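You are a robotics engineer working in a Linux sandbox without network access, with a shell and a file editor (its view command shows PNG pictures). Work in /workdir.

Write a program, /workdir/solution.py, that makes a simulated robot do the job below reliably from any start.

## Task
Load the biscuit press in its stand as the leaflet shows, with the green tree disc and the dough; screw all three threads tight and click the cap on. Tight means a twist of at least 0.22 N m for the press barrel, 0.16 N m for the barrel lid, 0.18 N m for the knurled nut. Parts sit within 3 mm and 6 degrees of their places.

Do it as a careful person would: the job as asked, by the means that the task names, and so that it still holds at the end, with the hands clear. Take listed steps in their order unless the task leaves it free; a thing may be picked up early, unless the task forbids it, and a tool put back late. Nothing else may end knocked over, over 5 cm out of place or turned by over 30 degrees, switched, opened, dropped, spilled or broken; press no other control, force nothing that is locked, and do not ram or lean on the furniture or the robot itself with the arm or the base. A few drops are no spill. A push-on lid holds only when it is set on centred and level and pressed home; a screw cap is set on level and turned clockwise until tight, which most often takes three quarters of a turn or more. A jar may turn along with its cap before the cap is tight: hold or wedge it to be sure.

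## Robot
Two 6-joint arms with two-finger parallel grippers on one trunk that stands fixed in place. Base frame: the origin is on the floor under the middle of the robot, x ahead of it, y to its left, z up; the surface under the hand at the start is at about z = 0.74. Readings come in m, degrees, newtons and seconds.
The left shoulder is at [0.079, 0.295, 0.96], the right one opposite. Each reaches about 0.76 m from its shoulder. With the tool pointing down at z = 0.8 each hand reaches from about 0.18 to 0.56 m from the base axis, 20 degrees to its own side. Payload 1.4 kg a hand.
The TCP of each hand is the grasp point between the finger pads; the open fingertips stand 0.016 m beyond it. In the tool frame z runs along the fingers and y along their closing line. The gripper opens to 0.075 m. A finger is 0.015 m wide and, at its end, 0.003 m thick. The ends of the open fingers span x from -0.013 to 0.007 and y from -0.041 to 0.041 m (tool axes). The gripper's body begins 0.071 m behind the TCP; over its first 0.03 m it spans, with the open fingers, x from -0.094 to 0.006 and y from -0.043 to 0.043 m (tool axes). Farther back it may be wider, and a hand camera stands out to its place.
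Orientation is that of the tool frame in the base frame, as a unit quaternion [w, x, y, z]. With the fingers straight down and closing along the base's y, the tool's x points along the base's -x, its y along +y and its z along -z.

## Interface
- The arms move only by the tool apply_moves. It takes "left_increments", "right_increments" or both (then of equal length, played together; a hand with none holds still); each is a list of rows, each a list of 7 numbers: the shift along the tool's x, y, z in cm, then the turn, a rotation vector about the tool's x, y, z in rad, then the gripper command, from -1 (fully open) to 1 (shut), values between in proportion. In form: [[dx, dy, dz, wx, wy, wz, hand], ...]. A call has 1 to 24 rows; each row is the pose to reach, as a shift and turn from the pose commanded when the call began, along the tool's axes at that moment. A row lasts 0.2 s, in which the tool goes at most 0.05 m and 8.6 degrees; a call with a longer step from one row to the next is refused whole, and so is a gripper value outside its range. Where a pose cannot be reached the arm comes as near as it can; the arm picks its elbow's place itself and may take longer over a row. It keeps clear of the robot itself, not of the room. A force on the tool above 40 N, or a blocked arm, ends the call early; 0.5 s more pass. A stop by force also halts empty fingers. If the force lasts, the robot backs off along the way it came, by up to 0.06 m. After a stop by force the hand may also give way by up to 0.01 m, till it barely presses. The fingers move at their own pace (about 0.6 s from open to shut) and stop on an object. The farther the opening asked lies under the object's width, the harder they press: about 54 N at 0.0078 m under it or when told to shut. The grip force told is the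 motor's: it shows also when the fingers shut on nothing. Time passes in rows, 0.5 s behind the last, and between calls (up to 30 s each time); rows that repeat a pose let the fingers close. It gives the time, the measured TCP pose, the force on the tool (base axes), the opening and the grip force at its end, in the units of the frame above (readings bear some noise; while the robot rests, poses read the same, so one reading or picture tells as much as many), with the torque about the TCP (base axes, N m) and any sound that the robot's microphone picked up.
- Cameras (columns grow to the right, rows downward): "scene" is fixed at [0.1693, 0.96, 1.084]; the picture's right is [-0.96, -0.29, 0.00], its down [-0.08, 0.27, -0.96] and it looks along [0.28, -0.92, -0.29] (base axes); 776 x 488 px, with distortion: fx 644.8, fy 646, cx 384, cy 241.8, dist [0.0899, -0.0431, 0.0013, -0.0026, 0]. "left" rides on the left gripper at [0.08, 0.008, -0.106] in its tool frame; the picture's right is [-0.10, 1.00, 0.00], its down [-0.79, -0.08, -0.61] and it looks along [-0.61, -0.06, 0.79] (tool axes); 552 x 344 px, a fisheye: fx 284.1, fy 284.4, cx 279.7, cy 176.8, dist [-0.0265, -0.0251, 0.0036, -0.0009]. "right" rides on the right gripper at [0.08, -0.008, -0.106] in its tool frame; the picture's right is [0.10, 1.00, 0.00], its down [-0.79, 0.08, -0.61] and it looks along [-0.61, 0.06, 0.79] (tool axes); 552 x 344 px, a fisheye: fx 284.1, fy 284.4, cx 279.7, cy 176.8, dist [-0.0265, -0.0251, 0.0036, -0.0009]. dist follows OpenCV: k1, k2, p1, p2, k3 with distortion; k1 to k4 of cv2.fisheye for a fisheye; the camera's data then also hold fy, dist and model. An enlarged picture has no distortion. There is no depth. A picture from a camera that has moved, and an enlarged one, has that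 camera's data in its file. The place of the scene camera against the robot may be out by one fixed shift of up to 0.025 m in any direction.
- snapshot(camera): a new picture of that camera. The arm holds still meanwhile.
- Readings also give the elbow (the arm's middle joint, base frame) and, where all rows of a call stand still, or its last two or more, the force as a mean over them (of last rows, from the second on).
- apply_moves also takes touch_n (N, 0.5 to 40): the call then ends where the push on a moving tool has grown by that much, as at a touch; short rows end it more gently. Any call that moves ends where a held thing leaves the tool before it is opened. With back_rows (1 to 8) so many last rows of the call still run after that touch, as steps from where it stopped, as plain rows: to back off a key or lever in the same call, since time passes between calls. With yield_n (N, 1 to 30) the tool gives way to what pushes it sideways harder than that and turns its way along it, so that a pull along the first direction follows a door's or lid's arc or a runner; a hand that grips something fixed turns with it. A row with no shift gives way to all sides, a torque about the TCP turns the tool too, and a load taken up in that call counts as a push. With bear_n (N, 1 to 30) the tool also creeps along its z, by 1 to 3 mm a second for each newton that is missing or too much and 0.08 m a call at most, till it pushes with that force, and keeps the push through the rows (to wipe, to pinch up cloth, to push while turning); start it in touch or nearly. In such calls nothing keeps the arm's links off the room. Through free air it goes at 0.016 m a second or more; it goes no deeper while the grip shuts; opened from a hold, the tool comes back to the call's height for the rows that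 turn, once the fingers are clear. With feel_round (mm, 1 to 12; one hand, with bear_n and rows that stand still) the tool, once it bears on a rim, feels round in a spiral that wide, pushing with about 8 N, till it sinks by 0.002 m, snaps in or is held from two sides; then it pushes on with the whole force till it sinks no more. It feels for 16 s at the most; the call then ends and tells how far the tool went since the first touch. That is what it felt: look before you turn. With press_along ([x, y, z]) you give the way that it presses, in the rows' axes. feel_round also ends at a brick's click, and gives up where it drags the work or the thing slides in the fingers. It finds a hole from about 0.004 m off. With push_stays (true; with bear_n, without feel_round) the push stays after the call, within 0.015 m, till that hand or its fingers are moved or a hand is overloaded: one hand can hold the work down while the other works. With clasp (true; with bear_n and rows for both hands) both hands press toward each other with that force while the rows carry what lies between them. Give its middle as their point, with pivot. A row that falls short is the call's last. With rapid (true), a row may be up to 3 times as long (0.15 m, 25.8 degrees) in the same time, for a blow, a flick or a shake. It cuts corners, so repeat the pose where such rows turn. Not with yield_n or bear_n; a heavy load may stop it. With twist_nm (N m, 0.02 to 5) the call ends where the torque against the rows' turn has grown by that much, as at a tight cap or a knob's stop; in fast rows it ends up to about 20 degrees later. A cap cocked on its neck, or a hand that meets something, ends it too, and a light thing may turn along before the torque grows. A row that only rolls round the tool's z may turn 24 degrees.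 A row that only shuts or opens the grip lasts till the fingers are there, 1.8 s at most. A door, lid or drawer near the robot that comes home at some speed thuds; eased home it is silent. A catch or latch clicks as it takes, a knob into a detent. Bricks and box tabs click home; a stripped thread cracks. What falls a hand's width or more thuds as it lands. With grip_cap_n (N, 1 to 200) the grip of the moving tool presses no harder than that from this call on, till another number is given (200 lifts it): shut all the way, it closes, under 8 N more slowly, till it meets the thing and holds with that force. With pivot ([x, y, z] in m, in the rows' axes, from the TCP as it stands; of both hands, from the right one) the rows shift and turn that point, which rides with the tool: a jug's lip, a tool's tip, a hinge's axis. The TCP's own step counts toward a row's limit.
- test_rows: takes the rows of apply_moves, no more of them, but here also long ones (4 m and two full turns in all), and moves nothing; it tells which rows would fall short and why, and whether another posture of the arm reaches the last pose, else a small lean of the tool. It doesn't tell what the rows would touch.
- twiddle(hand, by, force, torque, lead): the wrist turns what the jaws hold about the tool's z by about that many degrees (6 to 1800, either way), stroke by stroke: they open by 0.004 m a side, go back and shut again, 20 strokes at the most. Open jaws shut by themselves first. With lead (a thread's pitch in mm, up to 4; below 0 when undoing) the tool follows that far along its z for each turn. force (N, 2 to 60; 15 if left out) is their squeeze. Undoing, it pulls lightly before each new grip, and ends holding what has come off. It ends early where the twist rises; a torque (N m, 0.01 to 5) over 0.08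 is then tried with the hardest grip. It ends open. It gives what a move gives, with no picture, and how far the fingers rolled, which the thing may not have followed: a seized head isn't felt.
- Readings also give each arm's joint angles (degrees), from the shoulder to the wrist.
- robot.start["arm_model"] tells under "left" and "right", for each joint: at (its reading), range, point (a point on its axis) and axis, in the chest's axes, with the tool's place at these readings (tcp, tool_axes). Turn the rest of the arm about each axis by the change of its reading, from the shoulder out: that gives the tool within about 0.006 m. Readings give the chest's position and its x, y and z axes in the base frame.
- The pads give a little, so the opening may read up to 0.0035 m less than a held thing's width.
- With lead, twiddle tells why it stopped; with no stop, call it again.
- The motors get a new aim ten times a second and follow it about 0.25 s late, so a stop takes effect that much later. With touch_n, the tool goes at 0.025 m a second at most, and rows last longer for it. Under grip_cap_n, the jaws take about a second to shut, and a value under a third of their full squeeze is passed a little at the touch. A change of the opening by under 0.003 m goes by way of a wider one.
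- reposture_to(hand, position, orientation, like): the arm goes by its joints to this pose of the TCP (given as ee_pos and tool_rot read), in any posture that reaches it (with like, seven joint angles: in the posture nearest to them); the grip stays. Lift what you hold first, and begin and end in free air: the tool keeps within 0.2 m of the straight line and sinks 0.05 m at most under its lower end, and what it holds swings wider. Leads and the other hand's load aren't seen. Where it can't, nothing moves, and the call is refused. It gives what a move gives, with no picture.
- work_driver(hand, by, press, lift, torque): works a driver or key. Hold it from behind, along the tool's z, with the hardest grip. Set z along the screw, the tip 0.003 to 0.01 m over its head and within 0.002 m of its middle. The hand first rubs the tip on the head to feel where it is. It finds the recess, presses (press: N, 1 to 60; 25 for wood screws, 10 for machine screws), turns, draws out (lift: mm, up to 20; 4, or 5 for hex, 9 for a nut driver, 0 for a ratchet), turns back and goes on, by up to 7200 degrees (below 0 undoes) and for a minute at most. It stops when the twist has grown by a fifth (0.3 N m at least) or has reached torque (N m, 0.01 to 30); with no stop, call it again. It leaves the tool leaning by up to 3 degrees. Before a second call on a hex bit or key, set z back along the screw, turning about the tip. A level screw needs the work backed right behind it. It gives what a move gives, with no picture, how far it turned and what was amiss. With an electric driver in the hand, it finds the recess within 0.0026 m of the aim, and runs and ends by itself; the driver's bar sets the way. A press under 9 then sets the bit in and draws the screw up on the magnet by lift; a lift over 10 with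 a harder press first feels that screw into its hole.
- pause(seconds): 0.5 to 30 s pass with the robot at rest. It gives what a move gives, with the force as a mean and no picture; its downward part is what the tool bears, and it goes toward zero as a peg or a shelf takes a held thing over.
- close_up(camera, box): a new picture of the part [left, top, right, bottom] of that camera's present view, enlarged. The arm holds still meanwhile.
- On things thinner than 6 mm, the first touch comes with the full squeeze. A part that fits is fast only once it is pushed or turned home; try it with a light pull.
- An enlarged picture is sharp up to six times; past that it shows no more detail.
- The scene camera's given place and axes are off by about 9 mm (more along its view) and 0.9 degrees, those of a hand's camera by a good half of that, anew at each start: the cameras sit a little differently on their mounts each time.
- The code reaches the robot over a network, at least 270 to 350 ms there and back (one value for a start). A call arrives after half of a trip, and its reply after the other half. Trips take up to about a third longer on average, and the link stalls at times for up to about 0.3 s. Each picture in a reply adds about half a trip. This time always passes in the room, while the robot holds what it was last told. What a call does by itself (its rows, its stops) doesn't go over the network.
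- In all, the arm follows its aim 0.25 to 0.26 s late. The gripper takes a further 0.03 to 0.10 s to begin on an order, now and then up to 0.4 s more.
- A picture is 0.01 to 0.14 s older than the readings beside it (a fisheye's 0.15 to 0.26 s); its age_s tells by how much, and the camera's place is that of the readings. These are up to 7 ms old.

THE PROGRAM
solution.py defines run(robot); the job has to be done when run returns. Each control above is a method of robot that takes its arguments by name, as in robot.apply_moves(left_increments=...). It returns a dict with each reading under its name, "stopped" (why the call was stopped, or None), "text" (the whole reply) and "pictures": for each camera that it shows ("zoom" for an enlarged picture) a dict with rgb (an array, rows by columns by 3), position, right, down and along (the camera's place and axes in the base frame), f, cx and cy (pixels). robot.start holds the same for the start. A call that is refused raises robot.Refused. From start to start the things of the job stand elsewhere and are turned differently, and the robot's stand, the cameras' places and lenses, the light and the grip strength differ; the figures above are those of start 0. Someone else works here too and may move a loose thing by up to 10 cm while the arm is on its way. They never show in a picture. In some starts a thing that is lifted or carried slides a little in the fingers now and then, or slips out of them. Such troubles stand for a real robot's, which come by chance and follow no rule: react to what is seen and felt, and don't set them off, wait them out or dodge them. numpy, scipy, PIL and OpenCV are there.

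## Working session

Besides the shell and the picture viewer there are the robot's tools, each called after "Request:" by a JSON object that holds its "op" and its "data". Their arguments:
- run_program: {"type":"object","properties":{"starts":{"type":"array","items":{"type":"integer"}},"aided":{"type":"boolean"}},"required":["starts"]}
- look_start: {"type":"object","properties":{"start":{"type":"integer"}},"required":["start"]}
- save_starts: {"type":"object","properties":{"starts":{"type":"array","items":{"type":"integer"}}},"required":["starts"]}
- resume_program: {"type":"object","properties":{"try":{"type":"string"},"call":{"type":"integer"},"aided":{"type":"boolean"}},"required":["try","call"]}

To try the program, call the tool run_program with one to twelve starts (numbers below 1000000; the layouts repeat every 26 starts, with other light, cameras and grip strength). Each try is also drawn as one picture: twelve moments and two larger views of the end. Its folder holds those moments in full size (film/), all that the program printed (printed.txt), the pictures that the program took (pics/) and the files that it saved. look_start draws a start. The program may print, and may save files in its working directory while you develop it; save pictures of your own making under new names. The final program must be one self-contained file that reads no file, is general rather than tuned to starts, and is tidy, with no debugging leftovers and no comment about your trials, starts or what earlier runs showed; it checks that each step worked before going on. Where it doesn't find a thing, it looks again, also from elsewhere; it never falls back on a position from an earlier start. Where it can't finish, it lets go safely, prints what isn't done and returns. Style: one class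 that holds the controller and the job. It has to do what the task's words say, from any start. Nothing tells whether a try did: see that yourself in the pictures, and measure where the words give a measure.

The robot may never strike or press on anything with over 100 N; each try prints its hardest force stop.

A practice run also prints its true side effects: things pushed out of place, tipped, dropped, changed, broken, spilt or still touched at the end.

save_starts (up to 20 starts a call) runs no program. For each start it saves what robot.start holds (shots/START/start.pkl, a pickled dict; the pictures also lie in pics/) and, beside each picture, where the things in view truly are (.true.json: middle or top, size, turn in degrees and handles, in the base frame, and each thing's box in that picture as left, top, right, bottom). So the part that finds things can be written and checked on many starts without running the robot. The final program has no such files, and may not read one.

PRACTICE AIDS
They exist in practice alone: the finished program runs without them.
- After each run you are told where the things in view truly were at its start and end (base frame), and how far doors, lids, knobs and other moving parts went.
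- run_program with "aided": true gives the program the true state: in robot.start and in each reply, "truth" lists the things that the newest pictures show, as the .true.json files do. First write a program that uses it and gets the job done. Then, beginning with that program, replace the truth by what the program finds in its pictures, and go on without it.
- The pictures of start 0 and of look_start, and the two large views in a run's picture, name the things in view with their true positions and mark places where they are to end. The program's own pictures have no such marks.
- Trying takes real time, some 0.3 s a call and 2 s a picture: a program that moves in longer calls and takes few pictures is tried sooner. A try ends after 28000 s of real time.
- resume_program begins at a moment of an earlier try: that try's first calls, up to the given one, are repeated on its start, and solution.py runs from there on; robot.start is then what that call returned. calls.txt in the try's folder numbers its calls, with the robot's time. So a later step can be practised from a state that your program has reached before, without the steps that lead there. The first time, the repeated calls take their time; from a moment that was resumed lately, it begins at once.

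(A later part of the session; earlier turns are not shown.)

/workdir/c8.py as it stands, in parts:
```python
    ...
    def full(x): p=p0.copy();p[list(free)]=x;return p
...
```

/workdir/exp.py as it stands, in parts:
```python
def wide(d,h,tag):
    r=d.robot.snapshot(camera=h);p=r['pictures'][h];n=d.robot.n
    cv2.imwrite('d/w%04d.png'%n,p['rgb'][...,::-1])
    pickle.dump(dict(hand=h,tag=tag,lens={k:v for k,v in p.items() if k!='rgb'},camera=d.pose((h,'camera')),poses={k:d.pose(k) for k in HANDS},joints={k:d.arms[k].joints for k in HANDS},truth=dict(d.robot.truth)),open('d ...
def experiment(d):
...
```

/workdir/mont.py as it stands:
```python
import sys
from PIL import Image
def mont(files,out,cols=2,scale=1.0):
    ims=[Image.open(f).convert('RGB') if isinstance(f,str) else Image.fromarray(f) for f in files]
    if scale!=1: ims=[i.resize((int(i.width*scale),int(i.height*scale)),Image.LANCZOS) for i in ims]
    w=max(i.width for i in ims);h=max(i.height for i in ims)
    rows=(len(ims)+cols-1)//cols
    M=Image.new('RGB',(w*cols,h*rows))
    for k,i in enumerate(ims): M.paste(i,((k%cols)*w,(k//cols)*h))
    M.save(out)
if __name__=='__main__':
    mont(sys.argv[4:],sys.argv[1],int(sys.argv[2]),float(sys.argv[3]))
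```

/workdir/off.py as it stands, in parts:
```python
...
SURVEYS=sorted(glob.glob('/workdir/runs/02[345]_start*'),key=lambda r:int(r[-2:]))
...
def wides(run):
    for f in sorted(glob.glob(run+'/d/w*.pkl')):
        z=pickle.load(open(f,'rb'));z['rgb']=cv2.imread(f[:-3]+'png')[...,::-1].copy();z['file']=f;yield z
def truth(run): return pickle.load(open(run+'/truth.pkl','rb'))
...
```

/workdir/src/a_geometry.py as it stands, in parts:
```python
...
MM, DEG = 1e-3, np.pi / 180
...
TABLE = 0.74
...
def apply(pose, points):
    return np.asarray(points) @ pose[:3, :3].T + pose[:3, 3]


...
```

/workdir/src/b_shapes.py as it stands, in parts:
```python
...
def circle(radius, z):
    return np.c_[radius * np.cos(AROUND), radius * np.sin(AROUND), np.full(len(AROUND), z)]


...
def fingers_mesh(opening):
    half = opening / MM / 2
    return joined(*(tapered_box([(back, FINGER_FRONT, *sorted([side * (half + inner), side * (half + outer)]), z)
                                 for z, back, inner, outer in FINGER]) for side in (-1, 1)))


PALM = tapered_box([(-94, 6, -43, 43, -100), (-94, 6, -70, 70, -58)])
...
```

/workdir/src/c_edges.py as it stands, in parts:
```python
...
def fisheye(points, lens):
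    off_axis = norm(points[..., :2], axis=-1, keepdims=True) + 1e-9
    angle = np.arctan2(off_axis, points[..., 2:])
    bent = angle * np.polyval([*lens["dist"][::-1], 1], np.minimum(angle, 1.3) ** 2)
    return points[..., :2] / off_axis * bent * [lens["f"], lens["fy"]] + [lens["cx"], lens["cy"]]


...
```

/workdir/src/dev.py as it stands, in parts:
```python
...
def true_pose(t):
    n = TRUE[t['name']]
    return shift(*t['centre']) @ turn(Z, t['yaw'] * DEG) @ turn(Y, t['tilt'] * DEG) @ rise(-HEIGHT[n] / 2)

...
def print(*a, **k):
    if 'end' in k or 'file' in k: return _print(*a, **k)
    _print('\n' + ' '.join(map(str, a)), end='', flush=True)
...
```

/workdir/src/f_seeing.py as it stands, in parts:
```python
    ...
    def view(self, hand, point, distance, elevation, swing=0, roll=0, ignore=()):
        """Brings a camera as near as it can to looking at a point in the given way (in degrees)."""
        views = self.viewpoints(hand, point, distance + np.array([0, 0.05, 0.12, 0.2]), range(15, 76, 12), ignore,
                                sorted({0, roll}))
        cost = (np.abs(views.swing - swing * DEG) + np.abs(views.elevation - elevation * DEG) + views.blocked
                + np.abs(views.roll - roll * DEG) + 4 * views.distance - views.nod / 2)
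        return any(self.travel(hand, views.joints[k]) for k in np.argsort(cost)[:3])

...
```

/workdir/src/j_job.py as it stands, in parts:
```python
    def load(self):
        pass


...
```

View /workdir/v/a.png

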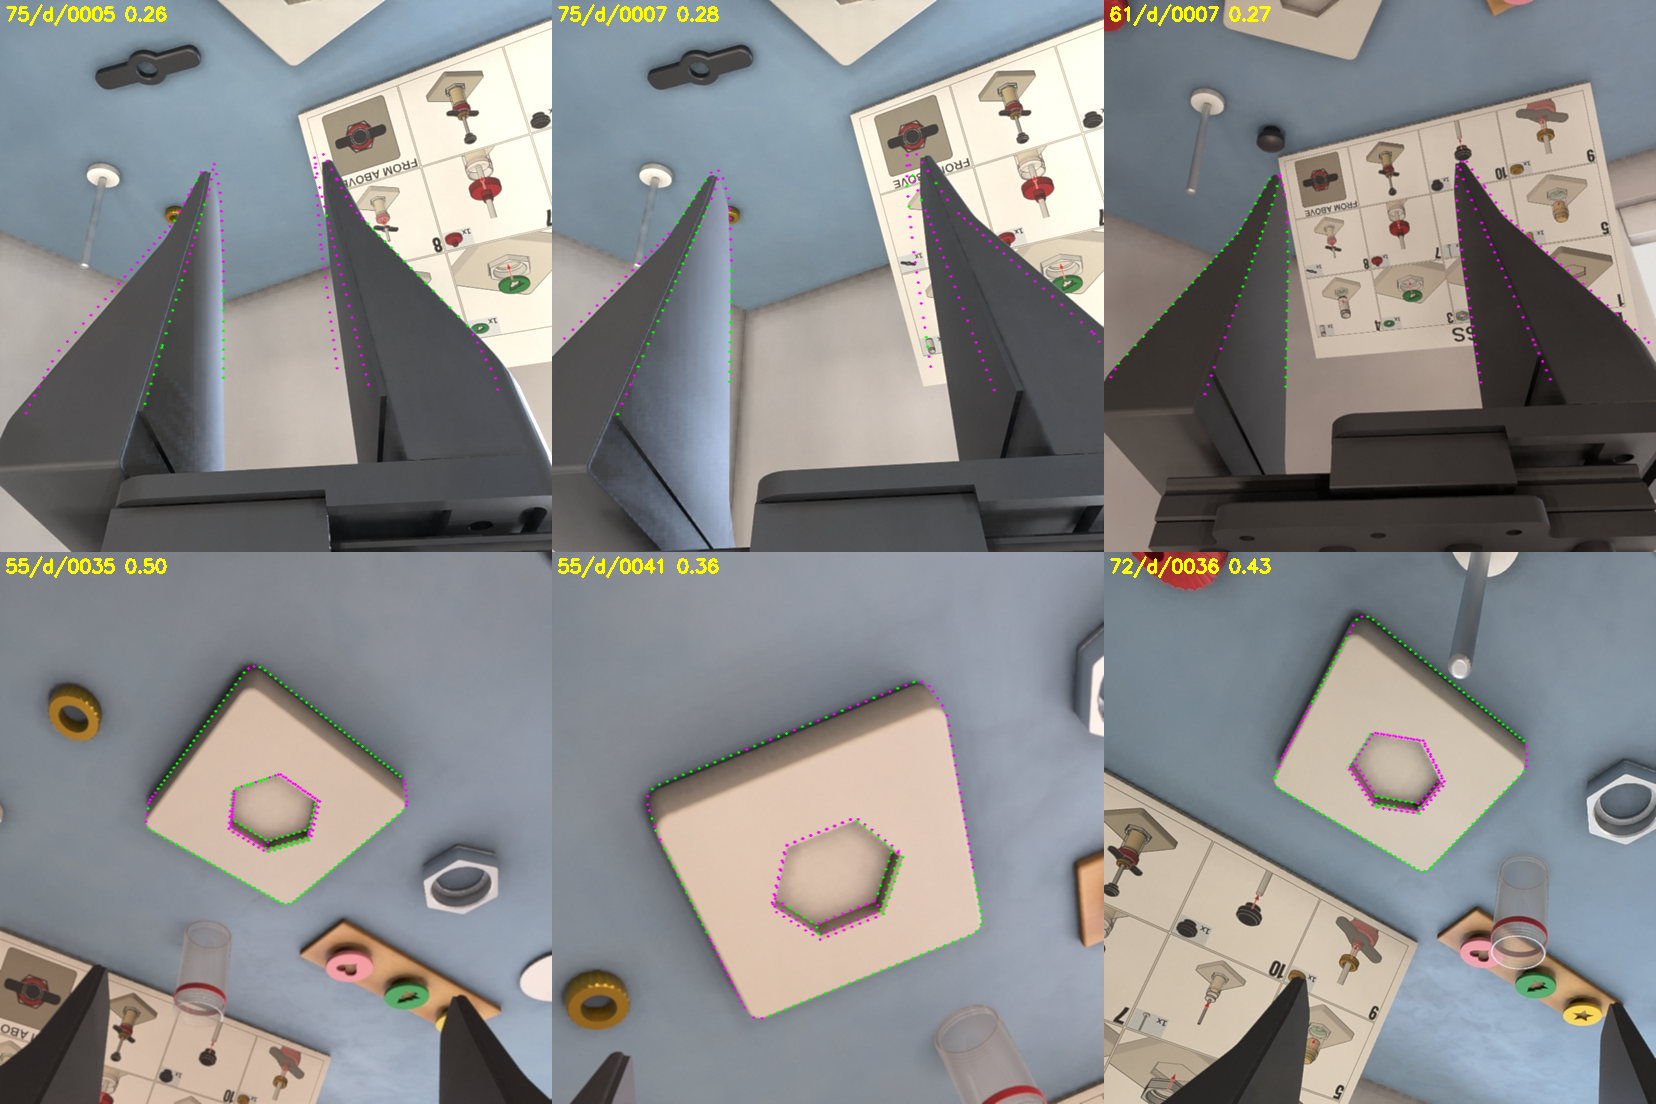

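```bash
cd /workdir && python3 mont.py v/b.png 4 0.85 runs/023_start56/d/w*.png runs/025_start71/d/w*.png
```

```text
(no output)
```

View /workdir/v/b.png

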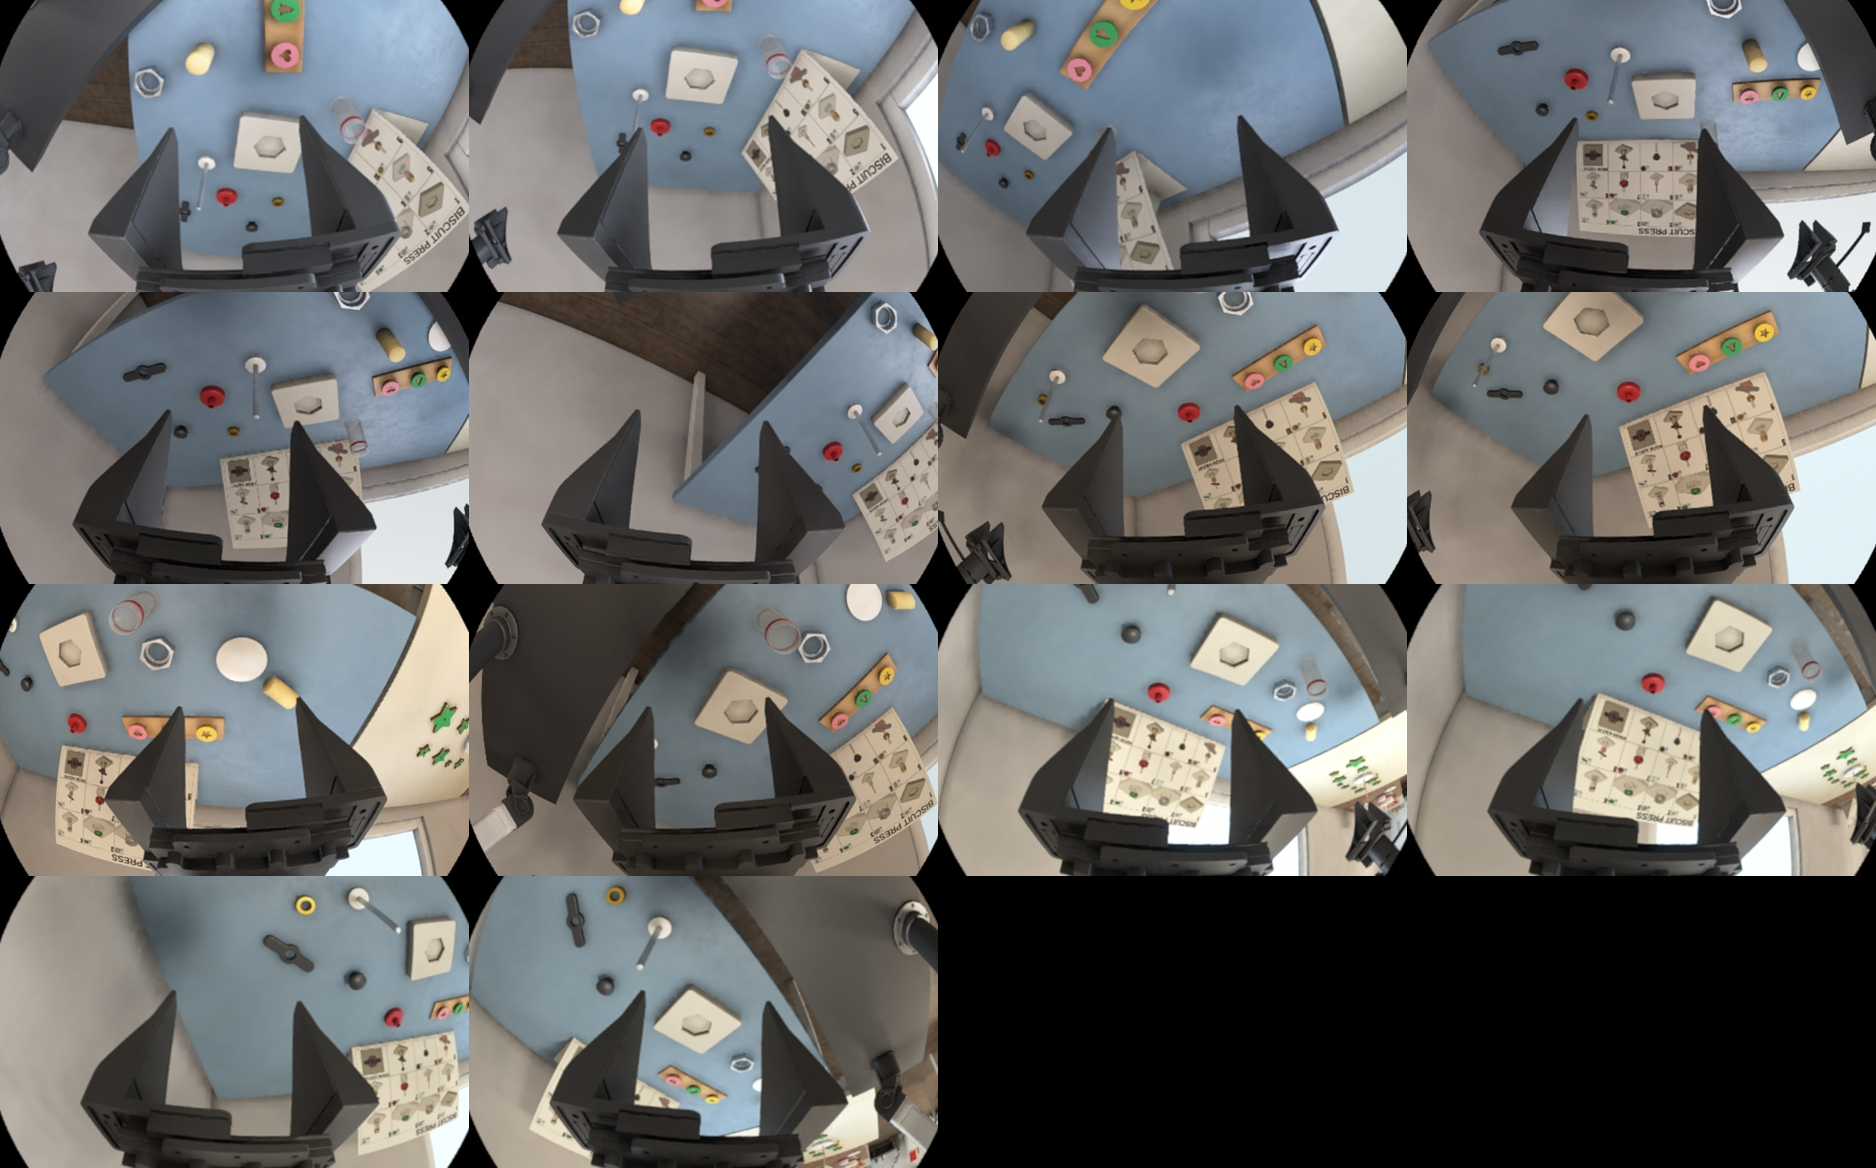

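```bash
cd /workdir
cat > src/d_colours.py <<'EOF'

# ------------------------------------------------------------------------------ colours and rests

def paint(hue, saturation, value, height, radius):
    """Ranges of a thing's colour (degrees, per cent), and where it shows: a patch on its axis (mm)."""
    return Record(hue=hue, saturation=saturation, value=value, spot=np.array([0, 0, height]) * MM, radius=radius * MM)


ANY_HUE = (0, 360)
TABLE_PAINT = paint((180, 240), (7, 50), (25, 95), 0, 0)
PAINTS = {
    "stand": paint((10, 65), (6, 28), (45, 100), 20, 75),
    "disc": paint((95, 170), (22, 100), (22, 100), 4, 22),
    "heart": paint((-25, 20), (22, 55), (40, 100), 4, 22),
    "star": paint((34, 62), (45, 100), (45, 100), 4, 22),
    "lid": paint((-20, 14), (52, 100), (18, 100), 14, 28),
    "dough": paint((30, 60), (24, 58), (35, 100), 33, 25),
    "coaster": paint((-40, 170), (0, 14), (62, 100), 5, 44),
    "nut": paint((26, 60), (45, 100), (14, 100), 7, 17),
    "bar": paint(ANY_HUE, (0, 25), (5, 40), 6, 24),
    "cap": paint(ANY_HUE, (0, 25), (5, 40), 17, 19),
    "plunger": paint((-40, 170), (0, 18), (42, 100), 6, 19),
    "barrel": paint((-50, 15), (12, 75), (20, 90), 75, 24),
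    "ring": paint(ANY_HUE, (0, 10), (35, 100), 14, 31),
    "leaflet": paint((10, 65), (4, 28), (40, 100), 0, 0),
}


def painted(rgb, colour):
    """Where a picture has a colour."""
    hue, saturation, value = cv2.split(cv2.cvtColor(rgb.astype(np.float32) / 255, cv2.COLOR_RGB2HSV) * [1, 100, 100])
    return ((((hue - colour.hue[0]) % 360 <= colour.hue[1] - colour.hue[0]) | (saturation < 4))
            & (saturation == np.clip(saturation, *colour.saturation)) & (value == np.clip(value, *colour.value)))


def colour_spots(view, name):
    """Points, best first, where a wide view has a patch of a thing's colour and size on the table."""
    colour, cell = PAINTS[name], 4 * MM
    plane = np.stack(np.meshgrid(np.arange(0.05, 0.95, cell), np.arange(-0.75, 0.75, cell), TABLE + colour.spot[Z]), -1)
    plane = plane[:, :, 0]
    pixels = fisheye(apply(inv(view.camera), plane), view.lens).astype(np.float32)
    mine, table, free = (cv2.remap((mask & view.free).astype(np.float32), pixels, None, cv2.INTER_LINEAR)
                         for mask in (painted(view.rgb, colour), painted(view.rgb, TABLE_PAINT), True))
    reach = int((colour.radius + 0.045) / cell)
    away = np.hypot(*np.mgrid[-reach:reach + 1, -reach:reach + 1]) * cell - colour.radius
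    inside, around = (zone / zone.sum() for zone in (away < 0, (away > 0.012) & (away < 0.045)))
    mine_around, table_around, free_around = (cv2.filter2D(share, -1, around) for share in (mine, table, free))
    score = cv2.filter2D(mine, -1, inside) - 1.5 * mine_around / (free_around + 0.01)
    score = cv2.GaussianBlur(score * np.minimum(table_around / (free_around + 0.1), 0.6) / 0.6, (0, 0), 1)
    peaks = (score > 0.06) & (score == cv2.dilate(score, np.ones((reach + 1, reach + 1))))
    order = np.argsort(-score[peaks])
    return plane[peaks][order], score[peaks][order]

EOF
cat > c16.py <<'EOF'
from off import *
from multiprocessing import Pool
def hullmask(mask,pts,cam,lens):
    cv2.fillConvexPoly(mask,cv2.convexHull(fisheye(apply(inv(cam),pts),lens).round().astype(np.int32)),1)
def mkview(z):
    m=np.zeros(z['rgb'].shape[:2],np.uint8);T=z['poses'][z['hand']]
    for f in np.r_[fingers_mesh(.075).faces,PALM.faces]: hullmask(m,apply(T,f),z['camera'],z['lens'])
    free=(cv2.dilate(m,np.ones((9,9)))==0)&(z['rgb'].max(2)>8)
    return Record(rgb=z['rgb'],camera=z['camera'],lens=z['lens'],free=free)
def one(run):
    T=truth(run);out=[]
    for z in wides(run):
        v=mkview(z)
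        for n in PAINTS:
            if n=='leaflet' or n not in T or (n=='stand')!=(z['tag']=='raw'): continue
            p=apply(true_pose(T[n]),PAINTS[n].spot);c=apply(inv(v.camera),p);u=fisheye(c,v.lens)
            vis=15<u[0]<537 and 15<u[1]<330 and v.free[int(u[1])-10:int(u[1])+10,int(u[0])-10:int(u[0])+10].all() and norm(c)<.7
            P,S=colour_spots(v,n);du=norm(fisheye(apply(inv(v.camera),P),v.lens)-u,axis=1)*norm(c)/284 if len(P) else np.zeros(0)
            hit=du<(.1 if n=='stand' else .03)
            if vis: out.append((n,int(hit.argmax()) if hit.any() else -1,S[hit.argmax()] if hit.any() else 0,du[hit.argmax()] if hit.any() else 0,z['file'][-14:-4],S[~hit]))
    return out
if __name__=='__main__':
    with Pool() as p: R=sum(p.map(one,SURVEYS),[])
    for n in PAINTS:
        r=[x for x in R if x[0]==n]
        if r: print(n,len(r),'rank',np.bincount([x[1]+1 for x in r]),'score',np.percentile([x[2] for x in r],[0,5,25,50]),'err',np.percentile([x[3] for x in r],[50,95])*1e3,'false/view %.1f'%np.mean([len(x[5]) for x in r]),np.percentile([x[5].max(initial=0) for x in r],[50,90]),[x[4] for x in r if x[1]<0][:5])
EOF
time python3 c16.py
```

```text
stand 52 rank [ 3 49] score [0.   0.27 0.78 0.85] err [21.33 43.35] false/view 17.8 [0.29 0.41] ['57/d/w0031', '68/d/w0031', '75/d/w0030']
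disc 80 rank [ 0 80] score [0.37 0.42 0.49 0.53] err [ 7.26 16.32] false/view 0.0 [0. 0.] []
heart 90 rank [ 0 90] score [0.24 0.57 0.69 0.76] err [ 7.9  15.88] false/view 2.2 [0.21 0.29] []
star 62 rank [ 0 62] score [0.47 0.59 0.81 0.86] err [ 8.19 18.48] false/view 0.6 [0.  0.5] []
lid 88 rank [ 0 88] score [0.56 0.65 0.81 0.89] err [ 8.47 17.06] false/view 0.1 [0.   0.06] []
dough 62 rank [ 0 57  4  0  1] score [0.18 0.56 0.66 0.73] err [ 8.71 22.67] false/view 3.3 [0.41 0.63] []
coaster 45 rank [ 1 44] score [0.   0.38 0.75 0.89] err [ 6.28 17.13] false/view 6.6 [0.18 0.47] ['64/d/w0051']
nut 76 rank [ 0 41 33  0  2] score [0.13 0.51 0.6  0.65] err [ 6.54 16.62] false/view 2.4 [0.61 0.81] []
bar 81 rank [ 5 21 46  5  1  1  1  1] score [0.   0.   0.65 0.68] err [ 6.79 19.03] false/view 16.3 [0.75 0.89] ['55/d/w0048', '59/d/w0027', '65/d/w0017', '72/d/w0046', '75/d/w0048']
cap 93 rank [ 2 82  6  1  0  0  0  0  0  0  0  1  0  0  0  0  0  0  0  0  0  0  0  1] score [0.   0.51 0.81 0.86] err [ 7.54 18.63] false/view 19.0 [0.72 0.77] ['54/d/w0017', '60/d/w0017']
plunger 98 rank [ 0 88  8  2] score [0.32 0.52 0.78 0.87] err [ 5.93 15.9 ] false/view 16.7 [0.57 0.78] []
barrel 79 rank [ 5  2 25 40  5  2] score [0.   0.   0.18 0.23] err [12.8  26.19] false/view 3.1 [0.7  0.82] ['59/d/w0047', '59/d/w0052', '68/d/w0028', '72/d/w0046', '75/d/w0025']
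ring 94 rank [ 3 21 19 29 14  2  4  0  0  1  1] score [0.   0.24 0.4  0.47] err [ 5.58 13.69] false/view 13.9 [0.76 0.94] ['65/d/w0017', '68/d/w0045', '75/d/w0044']
real	0m46.968s
user	1m7.906s
sys	0m15.613s
```

```bash
cd /workdir && cat > c17.py <<'EOF'
from c16 import *
from mont import mont
ims=[]
for a in sys.argv[1:]:
    n,r,k=a.split(':');run=[x for x in SURVEYS if x.endswith(r)][0];z=[z for z in wides(run) if z['file'].endswith('%04d.pkl'%int(k))][0]
    u=fisheye(apply(inv(z['camera']),truth(run)[n]['centre']),z['lens']);w=200 if n=='stand' else 100
    both=[cv2.resize(cv2.getRectSubPix(i,(w,w),tuple(u)),(200,200),interpolation=cv2.INTER_NEAREST) for i in (z['rgb'],(np.dstack([painted(z['rgb'],PAINTS[n])]*2+[painted(z['rgb'],TABLE_PAINT)])*255).astype(np.uint8))]
    im=np.vstack(both);cv2.putText(im,a,(2,12),0,.45,(255,255,0));ims.append(im)
mont(ims,'v/a.png',9)
EOF
python3 c17.py stand:57:31 stand:68:31 stand:75:30 coaster:64:51 bar:55:48 bar:59:27 bar:65:17 bar:72:46 cap:54:17 cap:60:17 barrel:59:47 barrel:59:52 barrel:68:28 barrel:72:46 barrel:75:25 ring:65:17 ring:68:45 ring:75:44
```

```text
(no output)
```

View /workdir/v/a.png

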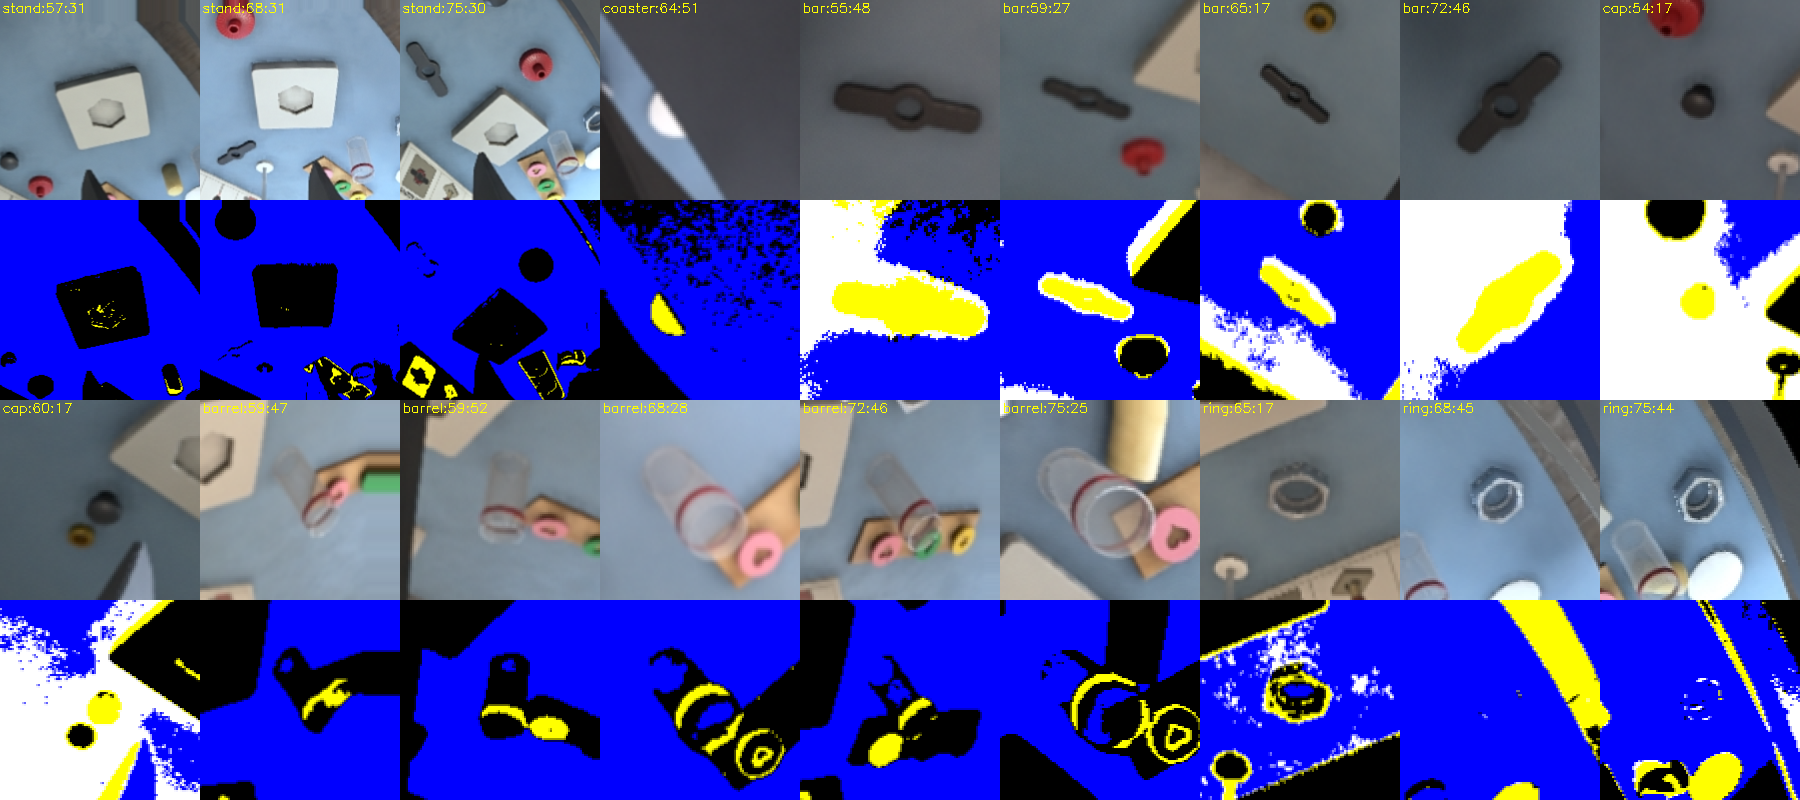

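```bash
cd /workdir && cat > c18.py <<'EOF'
from c16 import *
def balanced(rgb,free):
    rgb=rgb.astype(np.float32)
    flat=cv2.morphologyEx(rgb.sum(2),cv2.MORPH_GRADIENT,np.ones((7,7)))<0.1*rgb.sum(2)
    w=(painted(rgb,TABLE_PAINT)&flat&free).astype(np.float32)
    big=lambda a:cv2.GaussianBlur(a,(0,0),25)
    mean=(rgb*w[...,None]).sum((0,1))/w.sum()
    local=(big(rgb*w[...,None])+.01*mean)/(big(w)+.01)[...,None]
    return rgb/local*np.array([102,115,128]),rgb/mean*np.array([102,115,128])*(mean.sum()/local.sum(2))[...,None]
PTS={'stand':[circle(50,24)],'disc':[circle(19,5)],'heart':[circle(19,5)],'star':[circle(19,5)],'lid':[circle(18,14)],'dough':[circle(8,33)],'coaster':[circle(30,6)],'nut':[circle(13,8)],'bar':[np.c_[np.linspace(20,45,20),np.zeros(20),np.full(20,8)]],'cap':[circle(10,17)],'plunger':[circle(13,8)],'barrel':[circle(22.5,75)],'ring':[circle(26.5,18)],'table':[circle(110,0)]}
def one(run):
    T=truth(run);out=[]
    for z in wides(run):
        if z['tag']=='raw': continue
        v=mkview(z);B=[cv2.cvtColor((b/255).astype(np.float32),cv2.COLOR_RGB2HSV)*[1,100,100] for b in balanced(v.rgb,v.free)]
        k=int(z['file'][-8:-4])
        while True:
            k+=1;f=run+'/d/%04d.pkl'%k
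            if not os.path.exists(f): break
            s=pickle.load(open(f,'rb'))
            P={n:fit['pose'] for n,fit in s['fits'].items() if fit['score']>.3};P['stand']=P['table']=inv(s['camera'])@s['poses']['stand']
            for n,pose in P.items():
                u=fisheye(apply(pose,PTS[n][0]*MM),v.lens).astype(int)
                ok=(u>0).all(1)&(u<[551,343]).all(1);u=u[ok];u=u[v.free[u[:,1],u[:,0]]]
                if len(u)>10:
                    c=[b[u[:,1],u[:,0]] for b in B]
                    for x in c: x[:,0]=(x[:,0]+90)%360-90
                    out.append((n,*[np.median(x,0) for x in c]))
    return out
with Pool() as p: R=sum(p.map(one,SURVEYS),[])
for n in PTS:
    r=[x for x in R if x[0]==n]
    for k in (1,2) if r else (): print('%8s'%n,len(r),*[np.percentile([x[k][c] for x in r],[0,5,50,95,100]).round().astype(int) for c in range(3)])
EOF
python3 c18.py
```

```text
   stand 241 [28 29 30 34 37] [ 8 10 15 16 17] [60 63 68 70 71]
   stand 241 [ 27  29  31  34 172] [ 3  9 16 21 26] [59 63 68 72 74]
    disc 25 [130 131 132 135 136] [37 38 47 52 55] [46 46 48 49 53]
    disc 25 [130 131 134 137 138] [37 38 47 54 56] [46 46 48 50 53]
     lid 26 [-2 -2 -1 -1  0] [59 66 73 75 76] [48 55 57 60 61]
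     lid 26 [-2 -2 -1  0  1] [60 66 73 76 76] [49 55 57 61 61]
   dough 18 [36 37 38 40 40] [36 38 45 48 48] [50 53 65 78 86]
   dough 18 [37 37 38 39 42] [36 36 45 47 47] [49 52 65 79 86]
 coaster 24 [22 23 26 33 34] [ 5  6  9 12 14] [69 70 74 79 81]
 coaster 24 [18 20 25 31 33] [ 4  4  8 11 11] [69 70 73 78 79]
     nut 24 [38 38 40 43 51] [51 62 66 69 71] [37 38 45 71 81]
     nut 24 [38 38 40 44 49] [52 62 66 69 71] [37 38 45 72 82]
     bar 23 [-52 -35  -8  19 251] [3 3 5 7 7] [18 19 20 24 24]
     bar 23 [-63 -39  -2  25 251] [3 3 5 8 8] [18 18 21 24 24]
     cap 23 [-28 -14   2  15  17] [3 4 5 6 7] [21 21 22 25 25]
     cap 23 [-18  -9  10  19 235] [4 4 6 9 9] [21 22 23 25 25]
 plunger 26 [ 25  26  28  29 101] [ 3  6  9 11 12] [67 71 75 79 80]
 plunger 26 [27 27 29 35 88] [ 3  5 10 11 14] [67 71 75 79 80]
  barrel 25 [-10  -9  -4   9  11] [12 12 17 26 27] [37 40 44 50 54]
  barrel 25 [-12  -7  -4   9  12] [12 13 19 26 27] [37 40 44 51 53]
    ring 23 [-33 -26  12 207 227] [ 2  2  3  8 10] [47 53 58 77 78]
    ring 23 [-14 -11  18 211 223] [2 2 4 9 9] [46 52 59 77 80]
   table 242 [209 209 210 211 211] [19 20 20 20 21] [47 48 49 50 50]
   table 242 [195 205 209 211 212] [ 8 15 19 24 29] [46 47 49 50 52]
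```

```bash
cd /workdir && cat > c19.py <<'EOF'
from c16 import *
from mont import mont
ims=[]
for r in ('64','72','75'):
    run=[x for x in SURVEYS if x.endswith(r)][0];t=truth(run)['leaflet'];print(t);P=true_pose(t)
    for z in [z for z in wides(run) if z['tag']=='survey'][::2]:
        im=z['rgb'].copy()
        for a,b in (((-210,-96,0),(210,-96,0)),((-210,96,0),(210,96,0)),((-210,-96,0),(-210,96,265)),((210,-96,0),(210,96,265)),((-210,96,265),(210,96,265))):
            for u in fisheye(apply(inv(z['camera'])@P,np.linspace(a,b,20)*MM),z['lens']): cv2.circle(im,tuple(u.astype(int)),1,(255,0,255),-1)
        ims.append(im)
mont(ims[:9],'v/a.png',3)
EOF
python3 c19.py
```

```text
{'name': 'biscuit press leaflet', 'centre': [0.644, 0.32, 0.873], 'size': [0.42, 0.193, 0.265], 'yaw': -48.0, 'tilt': 0, 'foot_top_z': [0.74, 1.005]}
{'name': 'biscuit press leaflet', 'centre': [0.727, -0.168, 0.873], 'size': [0.42, 0.193, 0.265], 'yaw': -88.0, 'tilt': 0, 'foot_top_z': [0.74, 1.005]}
{'name': 'biscuit press leaflet', 'centre': [0.66, 0.213, 0.873], 'size': [0.42, 0.193, 0.265], 'yaw': -99.0, 'tilt': 0, 'foot_top_z': [0.74, 1.005]}
```

View /workdir/v/a.png

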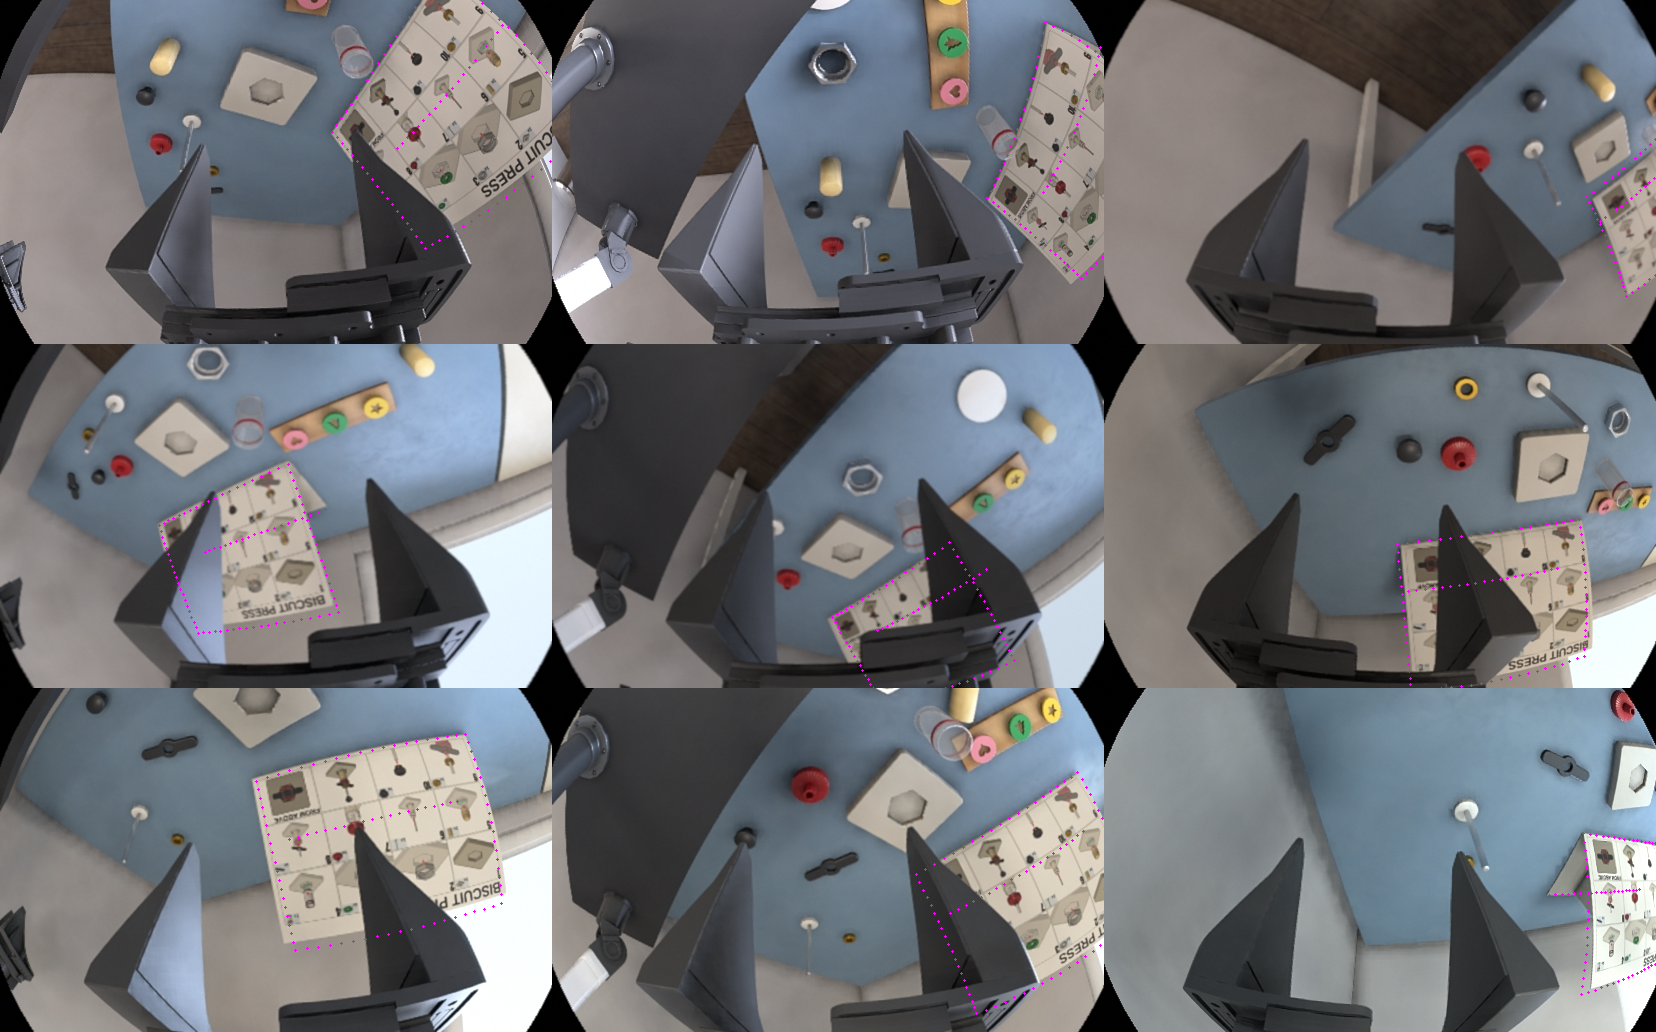

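```bash
cd /workdir && ls src
```

```text
a_geometry.py
b_shapes.py
c_edges.py
d_colours.py
dev.py
e_state.py
f_seeing.py
h_moving.py
i_handling.py
j_job.py
```

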